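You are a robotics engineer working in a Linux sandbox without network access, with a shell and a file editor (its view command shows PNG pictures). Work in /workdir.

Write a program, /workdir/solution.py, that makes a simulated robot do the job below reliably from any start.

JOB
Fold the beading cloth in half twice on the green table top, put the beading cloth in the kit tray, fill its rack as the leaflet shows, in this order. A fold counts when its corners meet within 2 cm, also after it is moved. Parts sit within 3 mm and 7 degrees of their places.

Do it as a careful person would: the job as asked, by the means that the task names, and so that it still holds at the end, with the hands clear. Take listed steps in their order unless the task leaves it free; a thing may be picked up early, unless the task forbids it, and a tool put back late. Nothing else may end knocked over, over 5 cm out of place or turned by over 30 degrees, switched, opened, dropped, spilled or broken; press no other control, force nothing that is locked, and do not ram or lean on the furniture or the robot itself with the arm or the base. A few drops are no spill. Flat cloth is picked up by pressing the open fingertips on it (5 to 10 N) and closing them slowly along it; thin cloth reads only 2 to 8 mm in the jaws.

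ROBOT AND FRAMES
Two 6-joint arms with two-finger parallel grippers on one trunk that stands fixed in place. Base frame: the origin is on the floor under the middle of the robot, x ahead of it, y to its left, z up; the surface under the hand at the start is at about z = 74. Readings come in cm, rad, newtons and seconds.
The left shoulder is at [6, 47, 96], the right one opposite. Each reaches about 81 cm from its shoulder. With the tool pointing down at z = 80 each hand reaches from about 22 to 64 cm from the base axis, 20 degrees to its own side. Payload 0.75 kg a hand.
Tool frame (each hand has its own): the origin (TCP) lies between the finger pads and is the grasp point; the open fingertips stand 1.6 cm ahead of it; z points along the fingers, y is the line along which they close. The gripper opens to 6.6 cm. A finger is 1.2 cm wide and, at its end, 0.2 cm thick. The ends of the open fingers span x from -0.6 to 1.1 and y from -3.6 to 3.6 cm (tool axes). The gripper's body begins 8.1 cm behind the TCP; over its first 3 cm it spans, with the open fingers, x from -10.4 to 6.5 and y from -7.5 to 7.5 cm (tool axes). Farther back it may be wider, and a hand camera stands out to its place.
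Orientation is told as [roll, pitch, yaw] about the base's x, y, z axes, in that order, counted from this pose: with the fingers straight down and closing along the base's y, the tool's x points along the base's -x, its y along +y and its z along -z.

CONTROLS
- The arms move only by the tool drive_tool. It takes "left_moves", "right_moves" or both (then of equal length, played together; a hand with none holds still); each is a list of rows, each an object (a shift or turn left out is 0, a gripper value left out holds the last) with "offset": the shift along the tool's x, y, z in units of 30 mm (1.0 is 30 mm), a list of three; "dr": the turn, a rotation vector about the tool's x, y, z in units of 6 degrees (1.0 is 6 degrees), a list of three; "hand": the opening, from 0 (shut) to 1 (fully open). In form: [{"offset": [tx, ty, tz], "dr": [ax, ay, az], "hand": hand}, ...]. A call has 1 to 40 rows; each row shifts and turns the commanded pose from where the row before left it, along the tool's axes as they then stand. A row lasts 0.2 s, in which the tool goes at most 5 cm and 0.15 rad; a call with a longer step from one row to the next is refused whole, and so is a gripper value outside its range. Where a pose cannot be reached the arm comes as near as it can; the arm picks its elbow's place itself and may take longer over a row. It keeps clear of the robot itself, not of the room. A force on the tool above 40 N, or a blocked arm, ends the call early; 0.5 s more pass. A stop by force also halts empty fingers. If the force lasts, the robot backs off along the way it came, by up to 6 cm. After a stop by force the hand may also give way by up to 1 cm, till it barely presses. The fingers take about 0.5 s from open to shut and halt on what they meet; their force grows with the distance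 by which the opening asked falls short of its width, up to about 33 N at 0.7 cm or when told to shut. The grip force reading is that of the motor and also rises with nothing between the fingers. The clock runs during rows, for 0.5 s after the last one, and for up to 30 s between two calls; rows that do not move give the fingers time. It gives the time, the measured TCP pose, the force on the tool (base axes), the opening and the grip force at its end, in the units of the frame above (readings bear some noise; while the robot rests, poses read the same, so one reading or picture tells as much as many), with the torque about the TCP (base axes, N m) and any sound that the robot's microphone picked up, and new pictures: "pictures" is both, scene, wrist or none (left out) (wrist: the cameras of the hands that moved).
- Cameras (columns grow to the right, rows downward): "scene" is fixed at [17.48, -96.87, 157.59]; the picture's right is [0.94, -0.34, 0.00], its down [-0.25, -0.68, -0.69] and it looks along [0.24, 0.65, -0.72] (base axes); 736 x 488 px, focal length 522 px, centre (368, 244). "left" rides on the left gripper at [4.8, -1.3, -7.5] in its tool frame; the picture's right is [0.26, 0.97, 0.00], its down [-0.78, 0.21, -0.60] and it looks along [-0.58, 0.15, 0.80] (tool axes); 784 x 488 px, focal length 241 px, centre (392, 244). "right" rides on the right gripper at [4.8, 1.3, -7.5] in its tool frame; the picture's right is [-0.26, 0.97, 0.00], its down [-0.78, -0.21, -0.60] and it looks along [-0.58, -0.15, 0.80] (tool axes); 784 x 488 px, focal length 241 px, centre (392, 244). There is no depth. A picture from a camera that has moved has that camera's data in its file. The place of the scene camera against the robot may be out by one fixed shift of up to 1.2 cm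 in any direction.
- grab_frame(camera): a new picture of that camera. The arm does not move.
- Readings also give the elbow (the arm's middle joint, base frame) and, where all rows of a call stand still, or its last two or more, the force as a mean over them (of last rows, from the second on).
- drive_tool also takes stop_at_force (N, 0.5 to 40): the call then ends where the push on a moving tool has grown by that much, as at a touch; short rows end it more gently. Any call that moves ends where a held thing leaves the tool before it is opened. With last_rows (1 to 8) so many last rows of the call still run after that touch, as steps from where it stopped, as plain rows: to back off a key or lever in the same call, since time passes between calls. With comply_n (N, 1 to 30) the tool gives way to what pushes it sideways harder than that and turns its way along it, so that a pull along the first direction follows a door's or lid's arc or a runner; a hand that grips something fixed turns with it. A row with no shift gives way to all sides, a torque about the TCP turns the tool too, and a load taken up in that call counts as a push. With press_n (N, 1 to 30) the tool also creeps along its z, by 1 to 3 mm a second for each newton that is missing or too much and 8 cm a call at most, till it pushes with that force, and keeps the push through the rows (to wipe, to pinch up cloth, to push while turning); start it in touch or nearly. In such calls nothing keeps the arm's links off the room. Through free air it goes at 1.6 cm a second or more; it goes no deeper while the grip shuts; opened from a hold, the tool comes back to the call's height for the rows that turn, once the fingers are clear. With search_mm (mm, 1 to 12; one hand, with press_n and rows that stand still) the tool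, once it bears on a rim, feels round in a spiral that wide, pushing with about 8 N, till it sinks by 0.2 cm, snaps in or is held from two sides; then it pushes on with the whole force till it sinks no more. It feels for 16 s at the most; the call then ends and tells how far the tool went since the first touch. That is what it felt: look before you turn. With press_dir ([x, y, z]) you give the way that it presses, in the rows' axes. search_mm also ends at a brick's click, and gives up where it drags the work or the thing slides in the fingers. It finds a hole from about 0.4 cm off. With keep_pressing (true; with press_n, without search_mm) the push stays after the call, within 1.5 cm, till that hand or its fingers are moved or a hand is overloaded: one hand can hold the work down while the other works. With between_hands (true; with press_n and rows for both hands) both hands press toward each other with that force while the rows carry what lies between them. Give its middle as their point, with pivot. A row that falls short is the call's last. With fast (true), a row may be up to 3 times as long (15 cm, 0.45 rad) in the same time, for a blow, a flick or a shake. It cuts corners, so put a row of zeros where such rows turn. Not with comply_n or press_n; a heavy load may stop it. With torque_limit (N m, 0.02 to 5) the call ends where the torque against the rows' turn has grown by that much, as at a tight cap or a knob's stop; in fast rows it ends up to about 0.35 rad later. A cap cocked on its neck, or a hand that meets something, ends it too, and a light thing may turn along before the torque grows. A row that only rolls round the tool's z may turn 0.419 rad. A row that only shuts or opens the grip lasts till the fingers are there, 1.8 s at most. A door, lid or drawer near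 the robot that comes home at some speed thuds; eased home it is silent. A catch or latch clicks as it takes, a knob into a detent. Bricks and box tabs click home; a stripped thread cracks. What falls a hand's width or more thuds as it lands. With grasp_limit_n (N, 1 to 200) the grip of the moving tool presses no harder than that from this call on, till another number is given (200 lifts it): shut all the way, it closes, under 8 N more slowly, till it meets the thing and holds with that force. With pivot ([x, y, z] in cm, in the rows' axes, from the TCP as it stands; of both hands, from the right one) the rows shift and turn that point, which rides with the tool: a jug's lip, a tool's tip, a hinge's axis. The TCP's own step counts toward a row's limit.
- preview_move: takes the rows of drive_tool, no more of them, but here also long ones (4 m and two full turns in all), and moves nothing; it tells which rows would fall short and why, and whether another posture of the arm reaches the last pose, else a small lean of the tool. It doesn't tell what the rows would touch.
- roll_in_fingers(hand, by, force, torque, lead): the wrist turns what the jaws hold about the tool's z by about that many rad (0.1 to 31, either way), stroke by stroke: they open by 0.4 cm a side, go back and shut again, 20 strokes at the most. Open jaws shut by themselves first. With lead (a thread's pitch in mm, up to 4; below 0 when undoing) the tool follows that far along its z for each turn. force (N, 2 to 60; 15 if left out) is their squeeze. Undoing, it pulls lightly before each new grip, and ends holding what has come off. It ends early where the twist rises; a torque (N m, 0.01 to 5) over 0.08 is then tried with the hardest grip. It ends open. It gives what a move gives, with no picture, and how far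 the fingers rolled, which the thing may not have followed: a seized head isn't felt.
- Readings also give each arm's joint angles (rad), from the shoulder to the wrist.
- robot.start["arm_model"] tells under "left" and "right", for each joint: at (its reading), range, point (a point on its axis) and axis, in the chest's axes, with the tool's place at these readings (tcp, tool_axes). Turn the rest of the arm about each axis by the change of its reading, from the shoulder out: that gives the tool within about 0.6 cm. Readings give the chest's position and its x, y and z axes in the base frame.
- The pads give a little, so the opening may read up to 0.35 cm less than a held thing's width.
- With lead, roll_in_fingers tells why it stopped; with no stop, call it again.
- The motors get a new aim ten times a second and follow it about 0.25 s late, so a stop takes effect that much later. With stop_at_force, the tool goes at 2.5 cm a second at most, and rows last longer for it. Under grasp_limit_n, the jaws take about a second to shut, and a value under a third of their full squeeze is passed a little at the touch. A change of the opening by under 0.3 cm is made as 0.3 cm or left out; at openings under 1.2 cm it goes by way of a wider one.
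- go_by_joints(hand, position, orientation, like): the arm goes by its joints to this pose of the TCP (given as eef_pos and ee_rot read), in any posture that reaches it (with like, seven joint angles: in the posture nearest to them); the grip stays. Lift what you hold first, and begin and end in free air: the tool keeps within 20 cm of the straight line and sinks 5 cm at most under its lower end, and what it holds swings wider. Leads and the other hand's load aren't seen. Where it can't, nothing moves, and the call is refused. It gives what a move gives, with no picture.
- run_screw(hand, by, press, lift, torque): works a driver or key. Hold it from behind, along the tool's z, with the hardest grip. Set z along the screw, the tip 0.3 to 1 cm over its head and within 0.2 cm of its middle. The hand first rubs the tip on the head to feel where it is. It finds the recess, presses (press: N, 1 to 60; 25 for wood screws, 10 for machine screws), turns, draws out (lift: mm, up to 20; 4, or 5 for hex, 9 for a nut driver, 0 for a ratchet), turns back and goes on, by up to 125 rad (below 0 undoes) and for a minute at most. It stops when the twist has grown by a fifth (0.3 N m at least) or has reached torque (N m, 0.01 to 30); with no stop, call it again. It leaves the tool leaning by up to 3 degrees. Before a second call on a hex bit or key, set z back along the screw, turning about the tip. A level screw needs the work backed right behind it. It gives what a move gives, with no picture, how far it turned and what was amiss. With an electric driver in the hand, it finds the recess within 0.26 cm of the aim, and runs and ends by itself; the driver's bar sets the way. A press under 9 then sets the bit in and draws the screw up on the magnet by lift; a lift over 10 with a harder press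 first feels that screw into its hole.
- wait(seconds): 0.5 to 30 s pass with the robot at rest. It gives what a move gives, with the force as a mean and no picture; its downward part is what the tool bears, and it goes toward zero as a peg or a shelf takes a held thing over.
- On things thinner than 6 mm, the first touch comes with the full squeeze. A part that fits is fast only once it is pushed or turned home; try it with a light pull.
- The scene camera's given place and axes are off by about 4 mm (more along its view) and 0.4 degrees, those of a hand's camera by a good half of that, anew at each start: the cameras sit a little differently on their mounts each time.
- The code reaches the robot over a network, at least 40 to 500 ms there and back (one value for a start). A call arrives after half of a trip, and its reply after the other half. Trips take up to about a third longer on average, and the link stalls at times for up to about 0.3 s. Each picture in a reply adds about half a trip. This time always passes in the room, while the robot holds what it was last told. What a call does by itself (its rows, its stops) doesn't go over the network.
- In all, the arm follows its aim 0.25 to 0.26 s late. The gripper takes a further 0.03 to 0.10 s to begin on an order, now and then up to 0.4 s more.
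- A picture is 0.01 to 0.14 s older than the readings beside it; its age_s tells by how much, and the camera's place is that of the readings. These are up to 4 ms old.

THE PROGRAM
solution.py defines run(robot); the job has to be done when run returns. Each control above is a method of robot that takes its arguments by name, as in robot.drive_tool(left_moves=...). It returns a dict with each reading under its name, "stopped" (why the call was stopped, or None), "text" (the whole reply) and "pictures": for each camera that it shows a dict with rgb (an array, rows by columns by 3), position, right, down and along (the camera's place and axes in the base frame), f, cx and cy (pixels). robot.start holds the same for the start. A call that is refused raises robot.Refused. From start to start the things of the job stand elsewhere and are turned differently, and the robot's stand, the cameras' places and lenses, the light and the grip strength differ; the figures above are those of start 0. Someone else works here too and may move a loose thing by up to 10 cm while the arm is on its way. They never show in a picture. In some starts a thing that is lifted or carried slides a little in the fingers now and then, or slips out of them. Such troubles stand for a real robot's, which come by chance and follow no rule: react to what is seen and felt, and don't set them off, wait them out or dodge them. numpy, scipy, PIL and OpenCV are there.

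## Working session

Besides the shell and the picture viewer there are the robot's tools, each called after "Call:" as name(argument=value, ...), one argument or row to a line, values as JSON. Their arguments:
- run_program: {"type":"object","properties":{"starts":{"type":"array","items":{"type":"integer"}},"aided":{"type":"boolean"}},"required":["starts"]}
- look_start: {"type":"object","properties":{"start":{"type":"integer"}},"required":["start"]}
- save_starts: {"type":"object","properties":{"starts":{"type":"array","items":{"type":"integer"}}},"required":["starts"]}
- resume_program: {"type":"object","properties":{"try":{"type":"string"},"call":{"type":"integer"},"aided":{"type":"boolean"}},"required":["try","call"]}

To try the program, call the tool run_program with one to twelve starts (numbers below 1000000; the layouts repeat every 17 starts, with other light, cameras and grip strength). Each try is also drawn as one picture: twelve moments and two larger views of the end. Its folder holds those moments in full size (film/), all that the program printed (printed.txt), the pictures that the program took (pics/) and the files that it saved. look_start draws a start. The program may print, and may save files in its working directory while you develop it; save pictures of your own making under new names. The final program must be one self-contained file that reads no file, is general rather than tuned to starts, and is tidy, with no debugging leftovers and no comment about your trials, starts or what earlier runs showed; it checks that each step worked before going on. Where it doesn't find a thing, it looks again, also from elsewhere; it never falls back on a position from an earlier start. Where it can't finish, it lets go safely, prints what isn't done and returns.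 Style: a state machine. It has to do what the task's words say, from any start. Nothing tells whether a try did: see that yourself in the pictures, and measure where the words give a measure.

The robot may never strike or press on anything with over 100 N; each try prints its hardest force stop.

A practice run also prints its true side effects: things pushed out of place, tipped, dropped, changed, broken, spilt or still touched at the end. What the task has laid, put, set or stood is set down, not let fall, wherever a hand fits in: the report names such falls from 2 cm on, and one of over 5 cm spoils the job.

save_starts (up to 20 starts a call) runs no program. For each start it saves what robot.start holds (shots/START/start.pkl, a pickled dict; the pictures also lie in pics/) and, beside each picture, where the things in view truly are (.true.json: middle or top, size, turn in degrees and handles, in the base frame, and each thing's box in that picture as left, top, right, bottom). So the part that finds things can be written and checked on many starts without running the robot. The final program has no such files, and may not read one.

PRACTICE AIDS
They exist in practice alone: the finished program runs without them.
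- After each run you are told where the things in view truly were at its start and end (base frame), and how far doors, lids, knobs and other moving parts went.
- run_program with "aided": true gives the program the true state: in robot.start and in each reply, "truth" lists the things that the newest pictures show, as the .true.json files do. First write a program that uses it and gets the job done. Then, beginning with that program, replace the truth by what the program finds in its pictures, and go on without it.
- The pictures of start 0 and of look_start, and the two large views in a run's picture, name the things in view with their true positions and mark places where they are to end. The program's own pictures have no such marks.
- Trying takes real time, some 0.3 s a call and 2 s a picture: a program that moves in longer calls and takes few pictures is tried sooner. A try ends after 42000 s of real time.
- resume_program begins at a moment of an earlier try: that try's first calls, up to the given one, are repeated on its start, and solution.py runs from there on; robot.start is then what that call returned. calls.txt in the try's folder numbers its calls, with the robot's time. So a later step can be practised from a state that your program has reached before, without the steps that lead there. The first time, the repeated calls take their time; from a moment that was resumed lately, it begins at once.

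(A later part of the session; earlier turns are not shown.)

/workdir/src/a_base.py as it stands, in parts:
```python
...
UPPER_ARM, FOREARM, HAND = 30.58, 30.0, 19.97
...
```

```bash
cd /workdir; for d in runs/017_*; do echo $d; grep -E "VARIANT|PAIRS|BOW|TIPS|(2|f2 .*|FOLD1|TURNED) TRUE" $d/log.txt | sed 's/, 74.1\]/]/g' | cut -c1-130 ; done
```

```text
runs/017_start0
VARIANT 0 M42
FOLD1 TRUE [[29.0, 12.4, 74.3], [29.0, -19.9, 74.2], [29.5, -20.7], [29.6, 11.6]] 75.4 0.54
 PAIRS [ 1.   0.9 32.3 32.3 33.1 31.5]
BOW 0.8962043153442669
pinched2 TRUE [[28.7, 9.8, 74.2], [31.0, -18.5, 74.2], [32.1, -20.1], [29.2, 10.0]] 76.5 0.46
f2 hang TRUE [[29.8, 6.5, 75.5], [30.7, 4.8, 75.5], [46.1, -1.4], [43.7, 9.0]] 91.5 0.14
f2 laid TRUE [[28.2, -0.2], [30.4, -1.6], [47.4, -4.2], [47.7, 4.6]] 80.0 0.33
FOLD2 TRUE [[27.9, -0.9], [30.3, -2.4], [47.4, -4.5], [47.5, 4.4]] 79.8 0.34
 PAIRS [20.3 17.2  2.8  8.9 19.8 18.5]
runs/017_start1
VARIANT 1 S8
FOLD1 TRUE [[29.1, 12.6, 74.3], [29.7, -19.7, 74.2], [30.2, -20.5], [29.7, 11.8]] 75.5 0.53
 PAIRS [ 1.   0.9 32.3 32.3 33.1 31.5]
pinched2 TRUE [[29.0, 10.9, 74.2], [31.7, -20.9, 77.0], [32.2, -21.8, 75.4], [29.6, 10.1]] 77.0 0.5
f2 hang TRUE [[29.1, 11.0, 74.2], [35.9, -6.6, 81.6], [36.3, -6.5, 81.2], [29.6, 10.1]] 85.0 0.3
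f2 laid TRUE [[29.1, 11.0, 74.2], [32.8, 1.5, 76.9], [32.9, 1.9, 74.7], [29.6, 10.1]] 78.6 0.25
TIPS [array([37.01,  6.62, 75.79])]
FOLD2 TRUE [[29.1, 11.0, 74.2], [29.5, 11.4, 74.4], [30.5, 11.1, 74.8], [29.6, 10.1]] 78.6 0.26
 PAIRS [1.  1.1 0.6 1.5 1.5 1.3]
runs/017_start3
VARIANT 2 R
FOLD1 TRUE [[30.8, 13.5], [29.3, -18.8, 74.2], [29.9, -20.5], [30.4, 11.7]] 76.3 0.52
 PAIRS [ 1.8  1.8 32.3 32.2 34.  30.5]
TURNED TRUE [[25.2, -3.7], [56.4, -10.7, 74.2], [58.0, -10.5], [27.1, -4.0]] 78.0 0.47
 PAIRS [ 1.9  1.6 32.  31.6 33.5 30.1]
pinched2 TRUE [[28.9, -4.4, 75.1], [52.5, -11.7], [56.3, -10.7], [28.0, -3.8]] 78.1 0.42
f2 hang TRUE [[44.5, -8.7, 81.8], [52.2, -11.8], [56.1, -11.2], [40.2, 4.8]] 83.2 0.31
f2 laid TRUE [[51.7, -9.5, 75.5], [52.1, -11.9], [56.0, -11.5], [44.0, 2.8, 74.3]] 78.3 0.25
TIPS [array([53.73,  2.16, 75.83]), array([52.82, -7.19, 75.72])]
FOLD2 TRUE [[51.3, -9.9, 74.4], [52.1, -11.9], [56.0, -11.6], [43.9, 2.9]] 79.2 0.26
 PAIRS [14.8  3.9  2.2 18.9  5.  16.9]
runs/017_start4
VARIANT 3 M62
FOLD1 TRUE [[28.8, 12.8, 74.3], [28.6, -19.6, 74.2], [28.9, -20.4], [29.3, 11.9]] 75.5 0.53
 PAIRS [ 1.   0.9 32.4 32.3 33.2 31.5]
BOW 0.739972038431216
pinched2 TRUE [[28.8, 9.8, 74.2], [31.8, -18.7, 74.3], [32.5, -20.1], [30.1, 10.4]] 75.7 0.46
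f2 hang TRUE [[30.9, 5.9, 75.7], [29.8, 3.2, 75.9], [38.0, 3.2], [35.1, 7.9]] 91.5 0.11
f2 laid TRUE [[29.9, 0.4], [29.7, -1.9], [35.3, -1.0], [35.4, 3.1, 75.4]] 77.5 0.27
FOLD2 TRUE [[29.6, -0.6], [29.6, -2.9], [35.0, -1.5], [35.0, 2.2, 75.9]] 77.0 0.29
 PAIRS [6.3 5.6 2.3 4.1 5.5 7.6]
runs/017_start5
VARIANT 5 R
FOLD1 TRUE [[29.0, 12.8, 74.2], [28.8, -19.5, 74.2], [29.4, -20.3], [29.5, 12.0]] 75.5 0.53
 PAIRS [ 0.9  1.  32.3 32.3 33.1 31.5]
TURNED TRUE [[25.7, -5.9, 74.2], [57.4, -10.3, 74.2], [57.9, -10.0], [26.7, -5.4]] 76.4 0.51
 PAIRS [ 1.1  0.6 32.  31.5 32.5 31.1]
pinched2 TRUE [[24.8, -8.9, 74.2], [57.0, -9.5, 74.2], [57.5, -9.1], [25.8, -8.5]] 76.0 0.49
f2 hang TRUE [[36.9, 1.6, 76.5], [56.6, -10.6, 74.2], [57.3, -10.4], [37.3, 3.3, 76.9]] 83.0 0.32
f2 laid TRUE [[43.3, 0.1, 76.8], [56.2, -11.5, 74.2], [56.9, -11.4], [43.9, -0.4, 76.9]] 78.1 0.29
TIPS [array([54.29,  2.51, 75.88]), array([52.62, -6.83, 75.87])]
FOLD2 TRUE [[44.9, 0.9, 76.4], [56.0, -12.1, 74.2], [56.7, -12.0], [44.5, 1.7, 76.5]] 77.9 0.3
 PAIRS [ 0.9  0.7 17.2 18.5 17.6 18.1]
runs/017_start7
VARIANT 4 S4
FOLD1 TRUE [[30.9, 13.9], [28.7, -18.4, 74.2], [29.5, -20.2], [30.5, 12.1]] 76.0 0.53
 PAIRS [ 1.8  2.  32.4 32.3 34.1 30.6]
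pinched2 TRUE [[29.2, 11.0, 74.3], [31.1, -18.4, 77.4], [31.8, -17.5, 76.2], [29.6, 10.2]] 77.4 0.49
f2 hang TRUE [[29.4, 11.5, 74.3], [31.5, 0.1, 85.6], [32.5, 0.2, 84.1], [29.8, 10.5]] 85.6 0.3
f2 laid TRUE [[29.1, 12.3, 74.2], [31.8, 7.5, 79.2], [33.0, 7.8, 77.8], [29.8, 11.0]] 79.2 0.25
TIPS [array([35.5 ,  8.07, 75.67])]
FOLD2 TRUE [[29.1, 12.2, 74.3], [31.2, 12.9, 74.7], [32.8, 11.9, 75.3], [29.8, 11.0]] 77.8 0.25
 PAIRS [1.4 2.  2.2 3.4 3.8 2.4]
```

```bash
cd /workdir
for s in 1 3 7; do grep -E "f1 .*TRUE|FOLD1|SPAN" runs/017_start$s/log.txt | sed 's/, 74.1\]/]/g' | cut -c1-140; done; awk '/FOLD1/{f=1} f' runs/017_start1/log.txt | grep -v "view\|settle\|TRUE" | cut -c1-150; ls runs/017_start1/pics | grep png | tr '\n' ' '
```

```text
f1 hang TRUE [[24.9, 13.2, 76.2], [23.5, -19.1, 76.1], [23.9, -20.0, 76.1], [25.2, 12.2, 76.5]] 92.0 0.12
SPAN 27.35138482068177 27.302179971866057 [23.95  9.34 90.76] [ 23.93 -17.96  90.42]
f1 laid TRUE [[29.1, 12.6, 74.3], [29.8, -19.7, 74.3], [30.2, -20.5], [29.7, 11.8]] 76.8 0.51
SPAN 27.35138482068177 27.547809041478676
FOLD1 TRUE [[29.1, 12.6, 74.3], [29.7, -19.7, 74.2], [30.2, -20.5], [29.7, 11.8]] 75.5 0.53
f1 hang TRUE [[24.1, 13.6, 78.1], [23.8, -18.6, 76.2], [25.0, -20.4, 76.3], [25.4, 11.7, 77.5]] 92.2 0.14
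SPAN 27.846610414934425 27.768923616517167 [23.86  9.46 90.64] [ 24.01 -18.31  90.63]
f1 laid TRUE [[30.8, 13.6], [29.3, -18.8, 74.2], [29.9, -20.4], [30.4, 11.8]] 76.4 0.51
SPAN 27.846610414934425 28.118829868252472
FOLD1 TRUE [[30.8, 13.5], [29.3, -18.8, 74.2], [29.9, -20.5], [30.4, 11.7]] 76.3 0.52
f1 hang TRUE [[24.5, 13.8, 78.3], [22.2, -18.3, 76.2], [22.1, -20.2, 76.4], [25.3, 11.7, 77.7]] 92.2 0.15
SPAN 27.79986648715818 27.76797791748371 [23.84  9.4  90.74] [ 24.06 -18.37  90.53]
f1 laid TRUE [[30.7, 13.7], [28.8, -18.6, 74.2], [29.5, -20.4], [30.3, 11.9]] 76.6 0.5
SPAN 27.79986648715818 28.173142951810366
FOLD1 TRUE [[30.9, 13.9], [28.7, -18.4, 74.2], [29.5, -20.2], [30.5, 12.1]] 76.0 0.53
 PAIRS [ 1.   0.9 32.3 32.3 33.1 31.5]
own [ 28.81  12.3   29.5  -20.4   45.53 -20.2   45.2   11.2 ] [ True  True  True  True]
  [18] t41.9 w210 n7 l [33.15 28.01 95.28] 0.09 F0.2 T-0.04 o4.21 g0.1 r [ 37.58 -17.93  80.75] 0.12 F2.8 T0.04 o4.19 g0.0 
  [19] t43.5 w214 n5 r [ 37.65 -17.86  77.04] 0.18 F2.6 T0.10 o4.19 g0.1 
  [20] t45.2 w221 n5 r [ 37.38 -18.2   76.79] -0.08 F2.7 T0.09 o4.19 g0.1 
  [21] t46.8 w238 n5 r [ 37.49 -18.05  75.78] 0.37 F13.8 T0.10 o4.16 g0.1 press_n press_dir 
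  [22] t48.7 w264 n6 r [ 37.5  -18.06  75.78] 0.37 F12.3 T0.05 o4.16 g0.0 press_n comply_n press_dir 
  [23] t51.9 w303 n13 r [ 37.61 -18.01  75.82] 0.55 F10.4 T0.01 o0.7 g28.0 press_n comply_n press_dir 
  [24] t52.8 w316 n1 r [ 37.61 -18.01  75.82] 0.55 F10.7 T-0.01 o0.7 g28.0 pictures 
CLASSIC {'right': array([ 37.61, -18.  ,  74.  ])} {'right': array([36.93,  6.62, 74.  ])}
  [25] t56.7 w352 n16 r [37.13 -1.08 83.48] -1.24 F0.2 T-0.13 o0.62 g25.3 
  [26] t57.5 w360 n1 r [37.13 -1.07 83.48] -1.24 F1.0 T-0.14 o0.62 g25.3 pictures 
  [27] t59.9 w383 n8 r [37.04  6.21 77.39] 13.37 F2.3 T0.11 o0.59 g24.7 
  [28] t60.8 w391 n1 r [37.03  6.23 77.39] 13.43 F2.9 T0.14 o0.59 g24.9 pictures 
TIPS [array([37.01,  6.62, 75.79])]
  [29] t64.0 w421 n12 r [36.39 10.75 81.28] 27.33 F-4.6 T-0.01 o4.51 g0.0 
  [30] t65.6 w427 n5 r [32.05 -2.11 91.07] -0.15 F0.4 T-0.11 o4.51 g0.1 
  [31] t66.4 w431 n1 l [32.97 28.23 95.23] 0.08 F-0.3 T0.00 o4.21 g0.0 r [31.99 -2.26 91.09] -0.38 F-0.9 T-0.11 o4.51 g0.0 pictures 
 PAIRS [1.  1.1 0.6 1.5 1.5 1.3]
000_left.png 000_right.png 000_scene.png 002_left.png 002_right.png 005_left.png 005_right.png 016_left.png 016_right.png 016_scene.png 018_right.png 018_scene.png 022_left.png 022_right.png 022_scene.png 031_right.png 031_scene.png 033_right.png 033_scene.png 035_right.png 035_scene.png 038_left.png 038_right.png 038_scene.png 
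```

```bash
cd /workdir; ls; wc -l src/*.py dev/*.py e10.py
```

```text
F.pkl
build.py
count
dev
e1.py
e10.py
e2.py
e3.py
e4.py
e5.py
e6.py
e7.py
e8.py
e9.py
last.sh
mont.py
pics
poses.pkl
runs
shots
solution.py
src
start0
t1.py
t10.py
t11.py
t12.py
t2.py
t3.py
t4.py
t5.py
t6.py
t7.py
t8.py
t9.py
tab.py
v
vars
world.pkl
  163 src/a_base.py
  129 src/b_view.py
  217 src/c_world.py
  134 src/d_rig.py
   53 src/e_cloth.py
   55 dev/exp.py
   60 dev/lib.py
   27 dev/load.py
   12 dev/plot.py
   30 dev/vis.py
  101 e10.py
  981 total
```

```bash
cd /workdir; cat src/a_base.py src/b_view.py
```

```text
"""Fold the beading cloth twice, lay it in the kit tray and fill the tray's rack.

The arms' readings are several degrees off, so each hand calibrates itself on
the edges of the table and the tray, and every grasp and insertion is guided
by the hand's own camera.  Lengths are in cm and in the base frame.
"""
import cv2
import numpy as np
from scipy.optimize import least_squares
from scipy.spatial.transform import Rotation
import pickle, time  #DBG
T0 = time.time()  #DBG
np.set_printoptions(precision=2, suppress=True, linewidth=170)  #DBG
def dbg(*a):  #DBG
    with open("log.txt", "a") as f:  #DBG
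        print(*a, file=f)  #DBG

# ---------------------------------------------------------------- the robot

SIDES = ("left", "right")
SIGN = {"left": 1.0, "right": -1.0}
UP = np.array([0.0, 0.0, 1.0])
POINTING_DOWN = np.diag([-1.0, 1.0, -1.0])
UPPER_ARM, FOREARM, HAND = 30.58, 30.0, 19.97
JAW = 6.6  # widest opening
TIP = 1.65  # fingertips ahead of the TCP

# The right hand's camera in its tool frame; the left one is its mirror image.
CAMERA_AT = np.array([4.76, 1.27, -7.52])
CAMERA_AXES = np.array([[-0.2555, 0.9668, 0.0], [-0.7756, -0.205, -0.597], [-0.5772, -0.1525, 0.8022]]).T

# The +y finger of a shut hand: its straight edges, and two hulls that cover it.
FINGER_EDGES = np.array([[[0.764, 0.063, 1.730], [1.310, 1.359, -1.068]],
                         [[-0.189, 0.012, 1.559], [-2.084, 0.532, -3.722]]])
FINGER_HULLS = (np.array([[0.76, 0.06, 1.75], [-0.19, 0.0, 1.58], [1.9, 2.5, -3.9], [-2.55, 0.6, -5.7],
                          [-2.0, 0.9, -6.0], [1.9, 0.6, -4.5], [-1.9, 2.4, -3.9]]),
                np.array([[2.3, 2.9, -4.2], [2.4, 1.9, -4.25], [2.95, 2.2, -5.07], [2.86, 2.5, -5.3],
                          [2.6, 2.65, -5.7], [2.1, 2.65, -7.0], [-2.0, 0.9, -6.0], [-2.0, 0.9, -9.0],
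                          [-2.0, 2.9, -4.2]]))

# --------------------------------------------------------------- the things

TABLE_Z = 74.0
TABLE_HALF = np.array([30.0, 60.0])

# The tray's frame starts at the middle of the rack's outer edge, x into the tray.
TRAY_LENGTH, TRAY_HALF, RACK_DEPTH = 32.0, 12.0, 8.0
RACK_Z, RIM_Z, TRAY_FLOOR_Z = TABLE_Z + 2.5, TABLE_Z + 2.1, TABLE_Z + 0.5
RACK_X = 3.52
HOLES = {"red tube": (9.91, 1.25), "green tube": (6.02, 1.25), "blue tube": (2.14, 1.25),
         "needle case": (-1.55, 0.83), "wax": (-9.49, 1.79)}  # y and radius
#PARTS


class Trouble(Exception):
    """A step did not work out and the job cannot go on."""


# ----------------------------------------------------------------- geometry

def norm(v):
    return np.linalg.norm(v, axis=-1)


def unit(v):
    v = np.asarray(v, float)
    return v / np.maximum(norm(v), 1e-9)[..., None]


def turn(vector):
    return Rotation.from_rotvec(vector).as_matrix()


def turn_between(a, b):
    """Rotation vector, in the outer frame, that takes orientation a to b."""
    return Rotation.from_matrix(b @ a.T).as_rotvec()


def heading(v):
    return float(np.arctan2(v[1], v[0]))


def toward(angle):
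    return np.array([np.cos(angle), np.sin(angle), 0.0])


def wrap(angle, period=2 * np.pi):
    return (angle + period / 2) % period - period / 2


def at_height(p, z):
    return np.array([p[0], p[1], z], float)


def attitude(yaw, lean=0.0, lean_to=0.0):
    """Tool axes with this yaw, the fingers leaning from straight down toward heading lean_to."""
    return turn(np.cross(toward(lean_to), UP) * lean) @ turn(UP * yaw) @ POINTING_DOWN


def circle(centre, radius, axis=UP, count=24):
    """Points and tangents of a circle that runs anticlockwise about its axis."""
    u = unit(np.cross([0.31, 0.95, 0.02], axis))
    v = np.cross(axis, u)
    a = np.linspace(0, 2 * np.pi, count, endpoint=False)[:, None]
    return centre + radius * (np.cos(a) * u + np.sin(a) * v), np.cos(a) * v - np.sin(a) * u


def segment(a, b, count):
    """Points and tangents along a straight edge."""
    a, b = np.asarray(a, float), np.asarray(b, float)
    t = (np.arange(count)[:, None] + 0.5) / count
    return a + t * (b - a), np.tile(unit(b - a), (count, 1))


def from_frame(frame, points):
    """Points given in a frame (x, y, yaw) on the table, as seen in the base frame."""
    return np.asarray(points, float) @ turn(UP * frame[2]).T + [frame[0], frame[1], 0.0]


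def into_frame(frame, points):
    return (np.asarray(points, float) - [frame[0], frame[1], 0.0]) @ turn(UP * frame[2])


def shoulder(side):
    return np.array([6.0, 47.0 * SIGN[side], 96.0])


def stretch(side, p, R):
    """Distance from shoulder to wrist that this tool pose needs."""
    return float(norm(p - R[:, 2] * HAND - shoulder(side)))


def arm_joints(side, p, R):
    """Axes and places of the six joints for a tool pose."""
    base, wrist = shoulder(side), p - R[:, 2] * HAND
    across = unit(np.cross(UP, wrist - base))
    span = min(stretch(side, p, R), UPPER_ARM + FOREARM - 0.01)
    rise = np.arccos((UPPER_ARM ** 2 + span ** 2 - FOREARM ** 2) / (2 * UPPER_ARM * span))
    elbow = base + UPPER_ARM * turn(-across * rise) @ unit(wrist - base)
    forearm = unit(wrist - elbow)
    axes = [UP, across, across, forearm, unit(np.cross(forearm, R[:, 2])), R[:, 2]]
    return np.array(axes), np.array([base, base, elbow, wrist, wrist, wrist])


def project(points, centre, axes, lens):
    q = (np.asarray(points, float) - centre) @ axes
    return q[..., :2] / np.maximum(q[..., 2:], 0.3) * lens[0] + lens[1:]


def robust_fit(misfit, x, mean, precision, scale, rounds=4):
    """Gauss-Newton on misfit(x) with Cauchy weights and a Gaussian prior.

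    Returns x and the information that the misfits alone hold about it.
    """
    information = np.zeros_like(precision)
    for _ in range(rounds):
        e = misfit(x)
        J = np.array([misfit(x + d) - e for d in np.eye(len(x)) * 1e-5]).T / 1e-5
        w = 1.0 / (scale ** 2 + e ** 2)
        information = J.T @ (J * w[:, None])
        x = x - np.linalg.solve(information + precision, J.T @ (e * w) + precision @ (x - mean))
    return x, information


# ----------------------------------------------------------------- pictures

def sample(image, uv):
    """Bilinear samples of an image at an array of pixel positions."""
    uv = np.asarray(uv, np.float32)
    flat = uv.reshape(uv.shape[0], -1, 2)
    out = cv2.remap(image, flat[..., 0], flat[..., 1], cv2.INTER_LINEAR, borderMode=cv2.BORDER_REPLICATE)
    return out.reshape(uv.shape[:-1] + image.shape[2:])


def scan(image, uv, normal, reach):
    """Find the steepest rise of an image along each normal, within reach pixels.

    For a colour image it is the steepest change.  Returns offsets and strengths.
    """
    reach = np.broadcast_to(reach, len(uv))[:, None]
    far = np.ceil(reach.max()) + 1.5
    s = np.arange(-far, far + 0.1, 0.5)
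    along = normal[:, None, ::-1] * [-1, 1]
    line = uv[:, None] + normal[:, None] * s[None, :, None]
    profile = sum(sample(image, line + k * along) for k in (-1, 0, 1)) / 3
    rise, s = profile[:, 4:] - profile[:, :-4], s[2:-2]
    if rise.ndim == 3:
        rise = norm(rise)
    best = np.argmax(rise * (1 - 0.4 * (s / reach) ** 2) * (abs(s) <= reach), axis=1).clip(1, len(s) - 2)
    a, b, c = (rise[np.arange(len(uv)), best + k] for k in (-1, 0, 1))
    shift = np.clip(0.5 * (a - c) / np.minimum(a - 2 * b + c, -1e-6), -1, 1)
    return s[best] + 0.5 * shift, b * ((b >= a) & (b >= c))


class View:
    """A picture with its camera's pose and its colours measured against the table's green."""

    def __init__(self, picture, green=(-0.085, -0.2)):
        self.lens = np.array([picture["f"], picture["cx"] - 0.5, picture["cy"] - 0.5])
        self.centre = np.array(picture["position"], float)
        self.axes = np.array([picture["right"], picture["down"], picture["along"]], float).T
        self.rgb = cv2.GaussianBlur(picture["rgb"].astype(np.float32), (0, 0), 0.7)
        log = np.log(self.rgb + 10)
        red, blue = log[..., 0] - log[..., 1], log[..., 2] - log[..., 1]
        for width in (0.1, 0.05):
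            table = (abs(red - green[0]) < 0.7 * width) & (abs(blue - green[1]) < width) & (self.rgb[..., 1] > 70)
            if table.sum() > 3000:
                green = (float(np.median(red[table])), float(np.median(blue[table])))
        self.green = green
        self.level = float(np.median(self.rgb[..., 1][table])) if table.sum() > 3000 else 170.0
        self.red, self.blue, self.light = red - green[0], blue - green[1], log.mean(axis=2)
        self.tint = np.minimum(np.hypot(self.red, 0.7 * self.blue), 0.2)
        self.blind = np.zeros(red.shape, np.uint8)

    def pixel(self, points):
        return project(points, self.centre, self.axes, self.lens)

    def on_plane(self, uv, z):
        """Where the rays of these pixels meet the level plane at height z."""
        uv = np.asarray(uv, float)
        ray = np.concatenate([(uv - self.lens[1:]) / self.lens[0], np.ones(uv.shape[:-1] + (1,))], -1) @ self.axes.T
        return self.centre + ray * (z - self.centre[2]) / np.minimum(ray[..., 2:], -1e-3)

    def open_at(self, uv):
        """Which pixels lie in the picture and clear of the fingers."""
        u, v = np.round(uv[..., 0]).astype(int), np.round(uv[..., 1]).astype(int)
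        rows, columns = self.blind.shape
        inside = (u > 2) & (u < columns - 3) & (v > 2) & (v < rows - 3)
        return inside & (self.blind[v.clip(0, rows - 1), u.clip(0, columns - 1)] == 0)

    def sees(self, points):
        return self.open_at(self.pixel(points)) & ((points - self.centre) @ self.axes[:, 2] > 1.5)

    def edge_normals(self, points, tangents):
        """Pixels of edge points and the normals to their left in the picture."""
        uv = self.pixel(points)
        along = unit(self.pixel(points + 0.01 * tangents) - uv)
        return uv, along[:, ::-1] * [1, -1]

    def from_above(self, image, grid):
        """An image resampled at a grid of points, and where the grid is in sight."""
        return sample(image.astype(np.float32), self.pixel(grid)), self.sees(grid)

    def is_table(self):
        return (self.tint < 0.075) & (self.rgb[..., 1] > 0.25 * self.level)

    def is_cloth(self):
        return (self.red > 0.36) & (self.blue < -0.2) & (self.red - self.blue > 0.75) & (self.red + self.blue < 0.55)

    def is_wood(self):
        return (self.red > 0.085) & (self.red < 0.4) & (self.blue < 0.08) & (self.rgb[..., 1] > 0.4 * self.level)


def level_grid(low, high, cell, z):
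    """Points of a level grid, rows along x and columns along y."""
    x, y = np.meshgrid(np.arange(low[0], high[0], cell), np.arange(low[1], high[1], cell), indexing="ij")
    return np.stack([x, y, np.full(x.shape, z)], axis=-1)


def place_finger(points, opening, sign):
    return (points + [0.0, opening / 2, 0.0]) * [1.0, sign, 1.0]


def mounted_camera(side, error):
    """A hand camera's place and axes in the tool frame, given the error of its mount."""
    mirror = np.array([1.0, -SIGN[side], 1.0])
    axes = mirror[:, None] * CAMERA_AXES * [mirror[1], 1.0, 1.0]
    return CAMERA_AT * mirror + error[:3], turn(error[3:]) @ Rotation.from_matrix(axes).as_matrix()


def fit_mount(side, shots):
    """The error of a camera's mount, from the finger edges in (view, opening) pairs."""
    error = np.zeros(6)
    precision = np.diag(np.array([0.2, 0.2, 0.2, 0.003, 0.003, 0.003]) ** -2.0)
    for reach in (14, 9, 5, 3, 2):
        found = []
        for view, opening in shots:
            view.centre, view.axes = mounted_camera(side, error)
            for sign in (1, -1):
                edges = place_finger(FINGER_EDGES, opening, sign)
                for a, b in (*edges, edges[:, 0]):
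                    points, tangents = segment(a, b, int(3 + 4 * norm(b - a)))
                    uv, normal = view.edge_normals(points, tangents)
                    normal *= np.sign(normal[0] @ (uv[0] - view.pixel(edges.mean(axis=(0, 1)))))
                    offset, strength = scan(np.log(view.rgb.mean(axis=2) + 40), uv, normal, reach)
                    found.append(np.hstack([points, uv + normal * offset[:, None], normal])[strength > 0.15])
        points, uv, normal = np.split(np.vstack(found), [3, 5], axis=1)
        error, _ = robust_fit(
            lambda e: ((project(points, *mounted_camera(side, e), shots[0][0].lens) - uv) * normal).sum(axis=1),
            error, np.zeros(6), precision, reach / 4)
    return error
```

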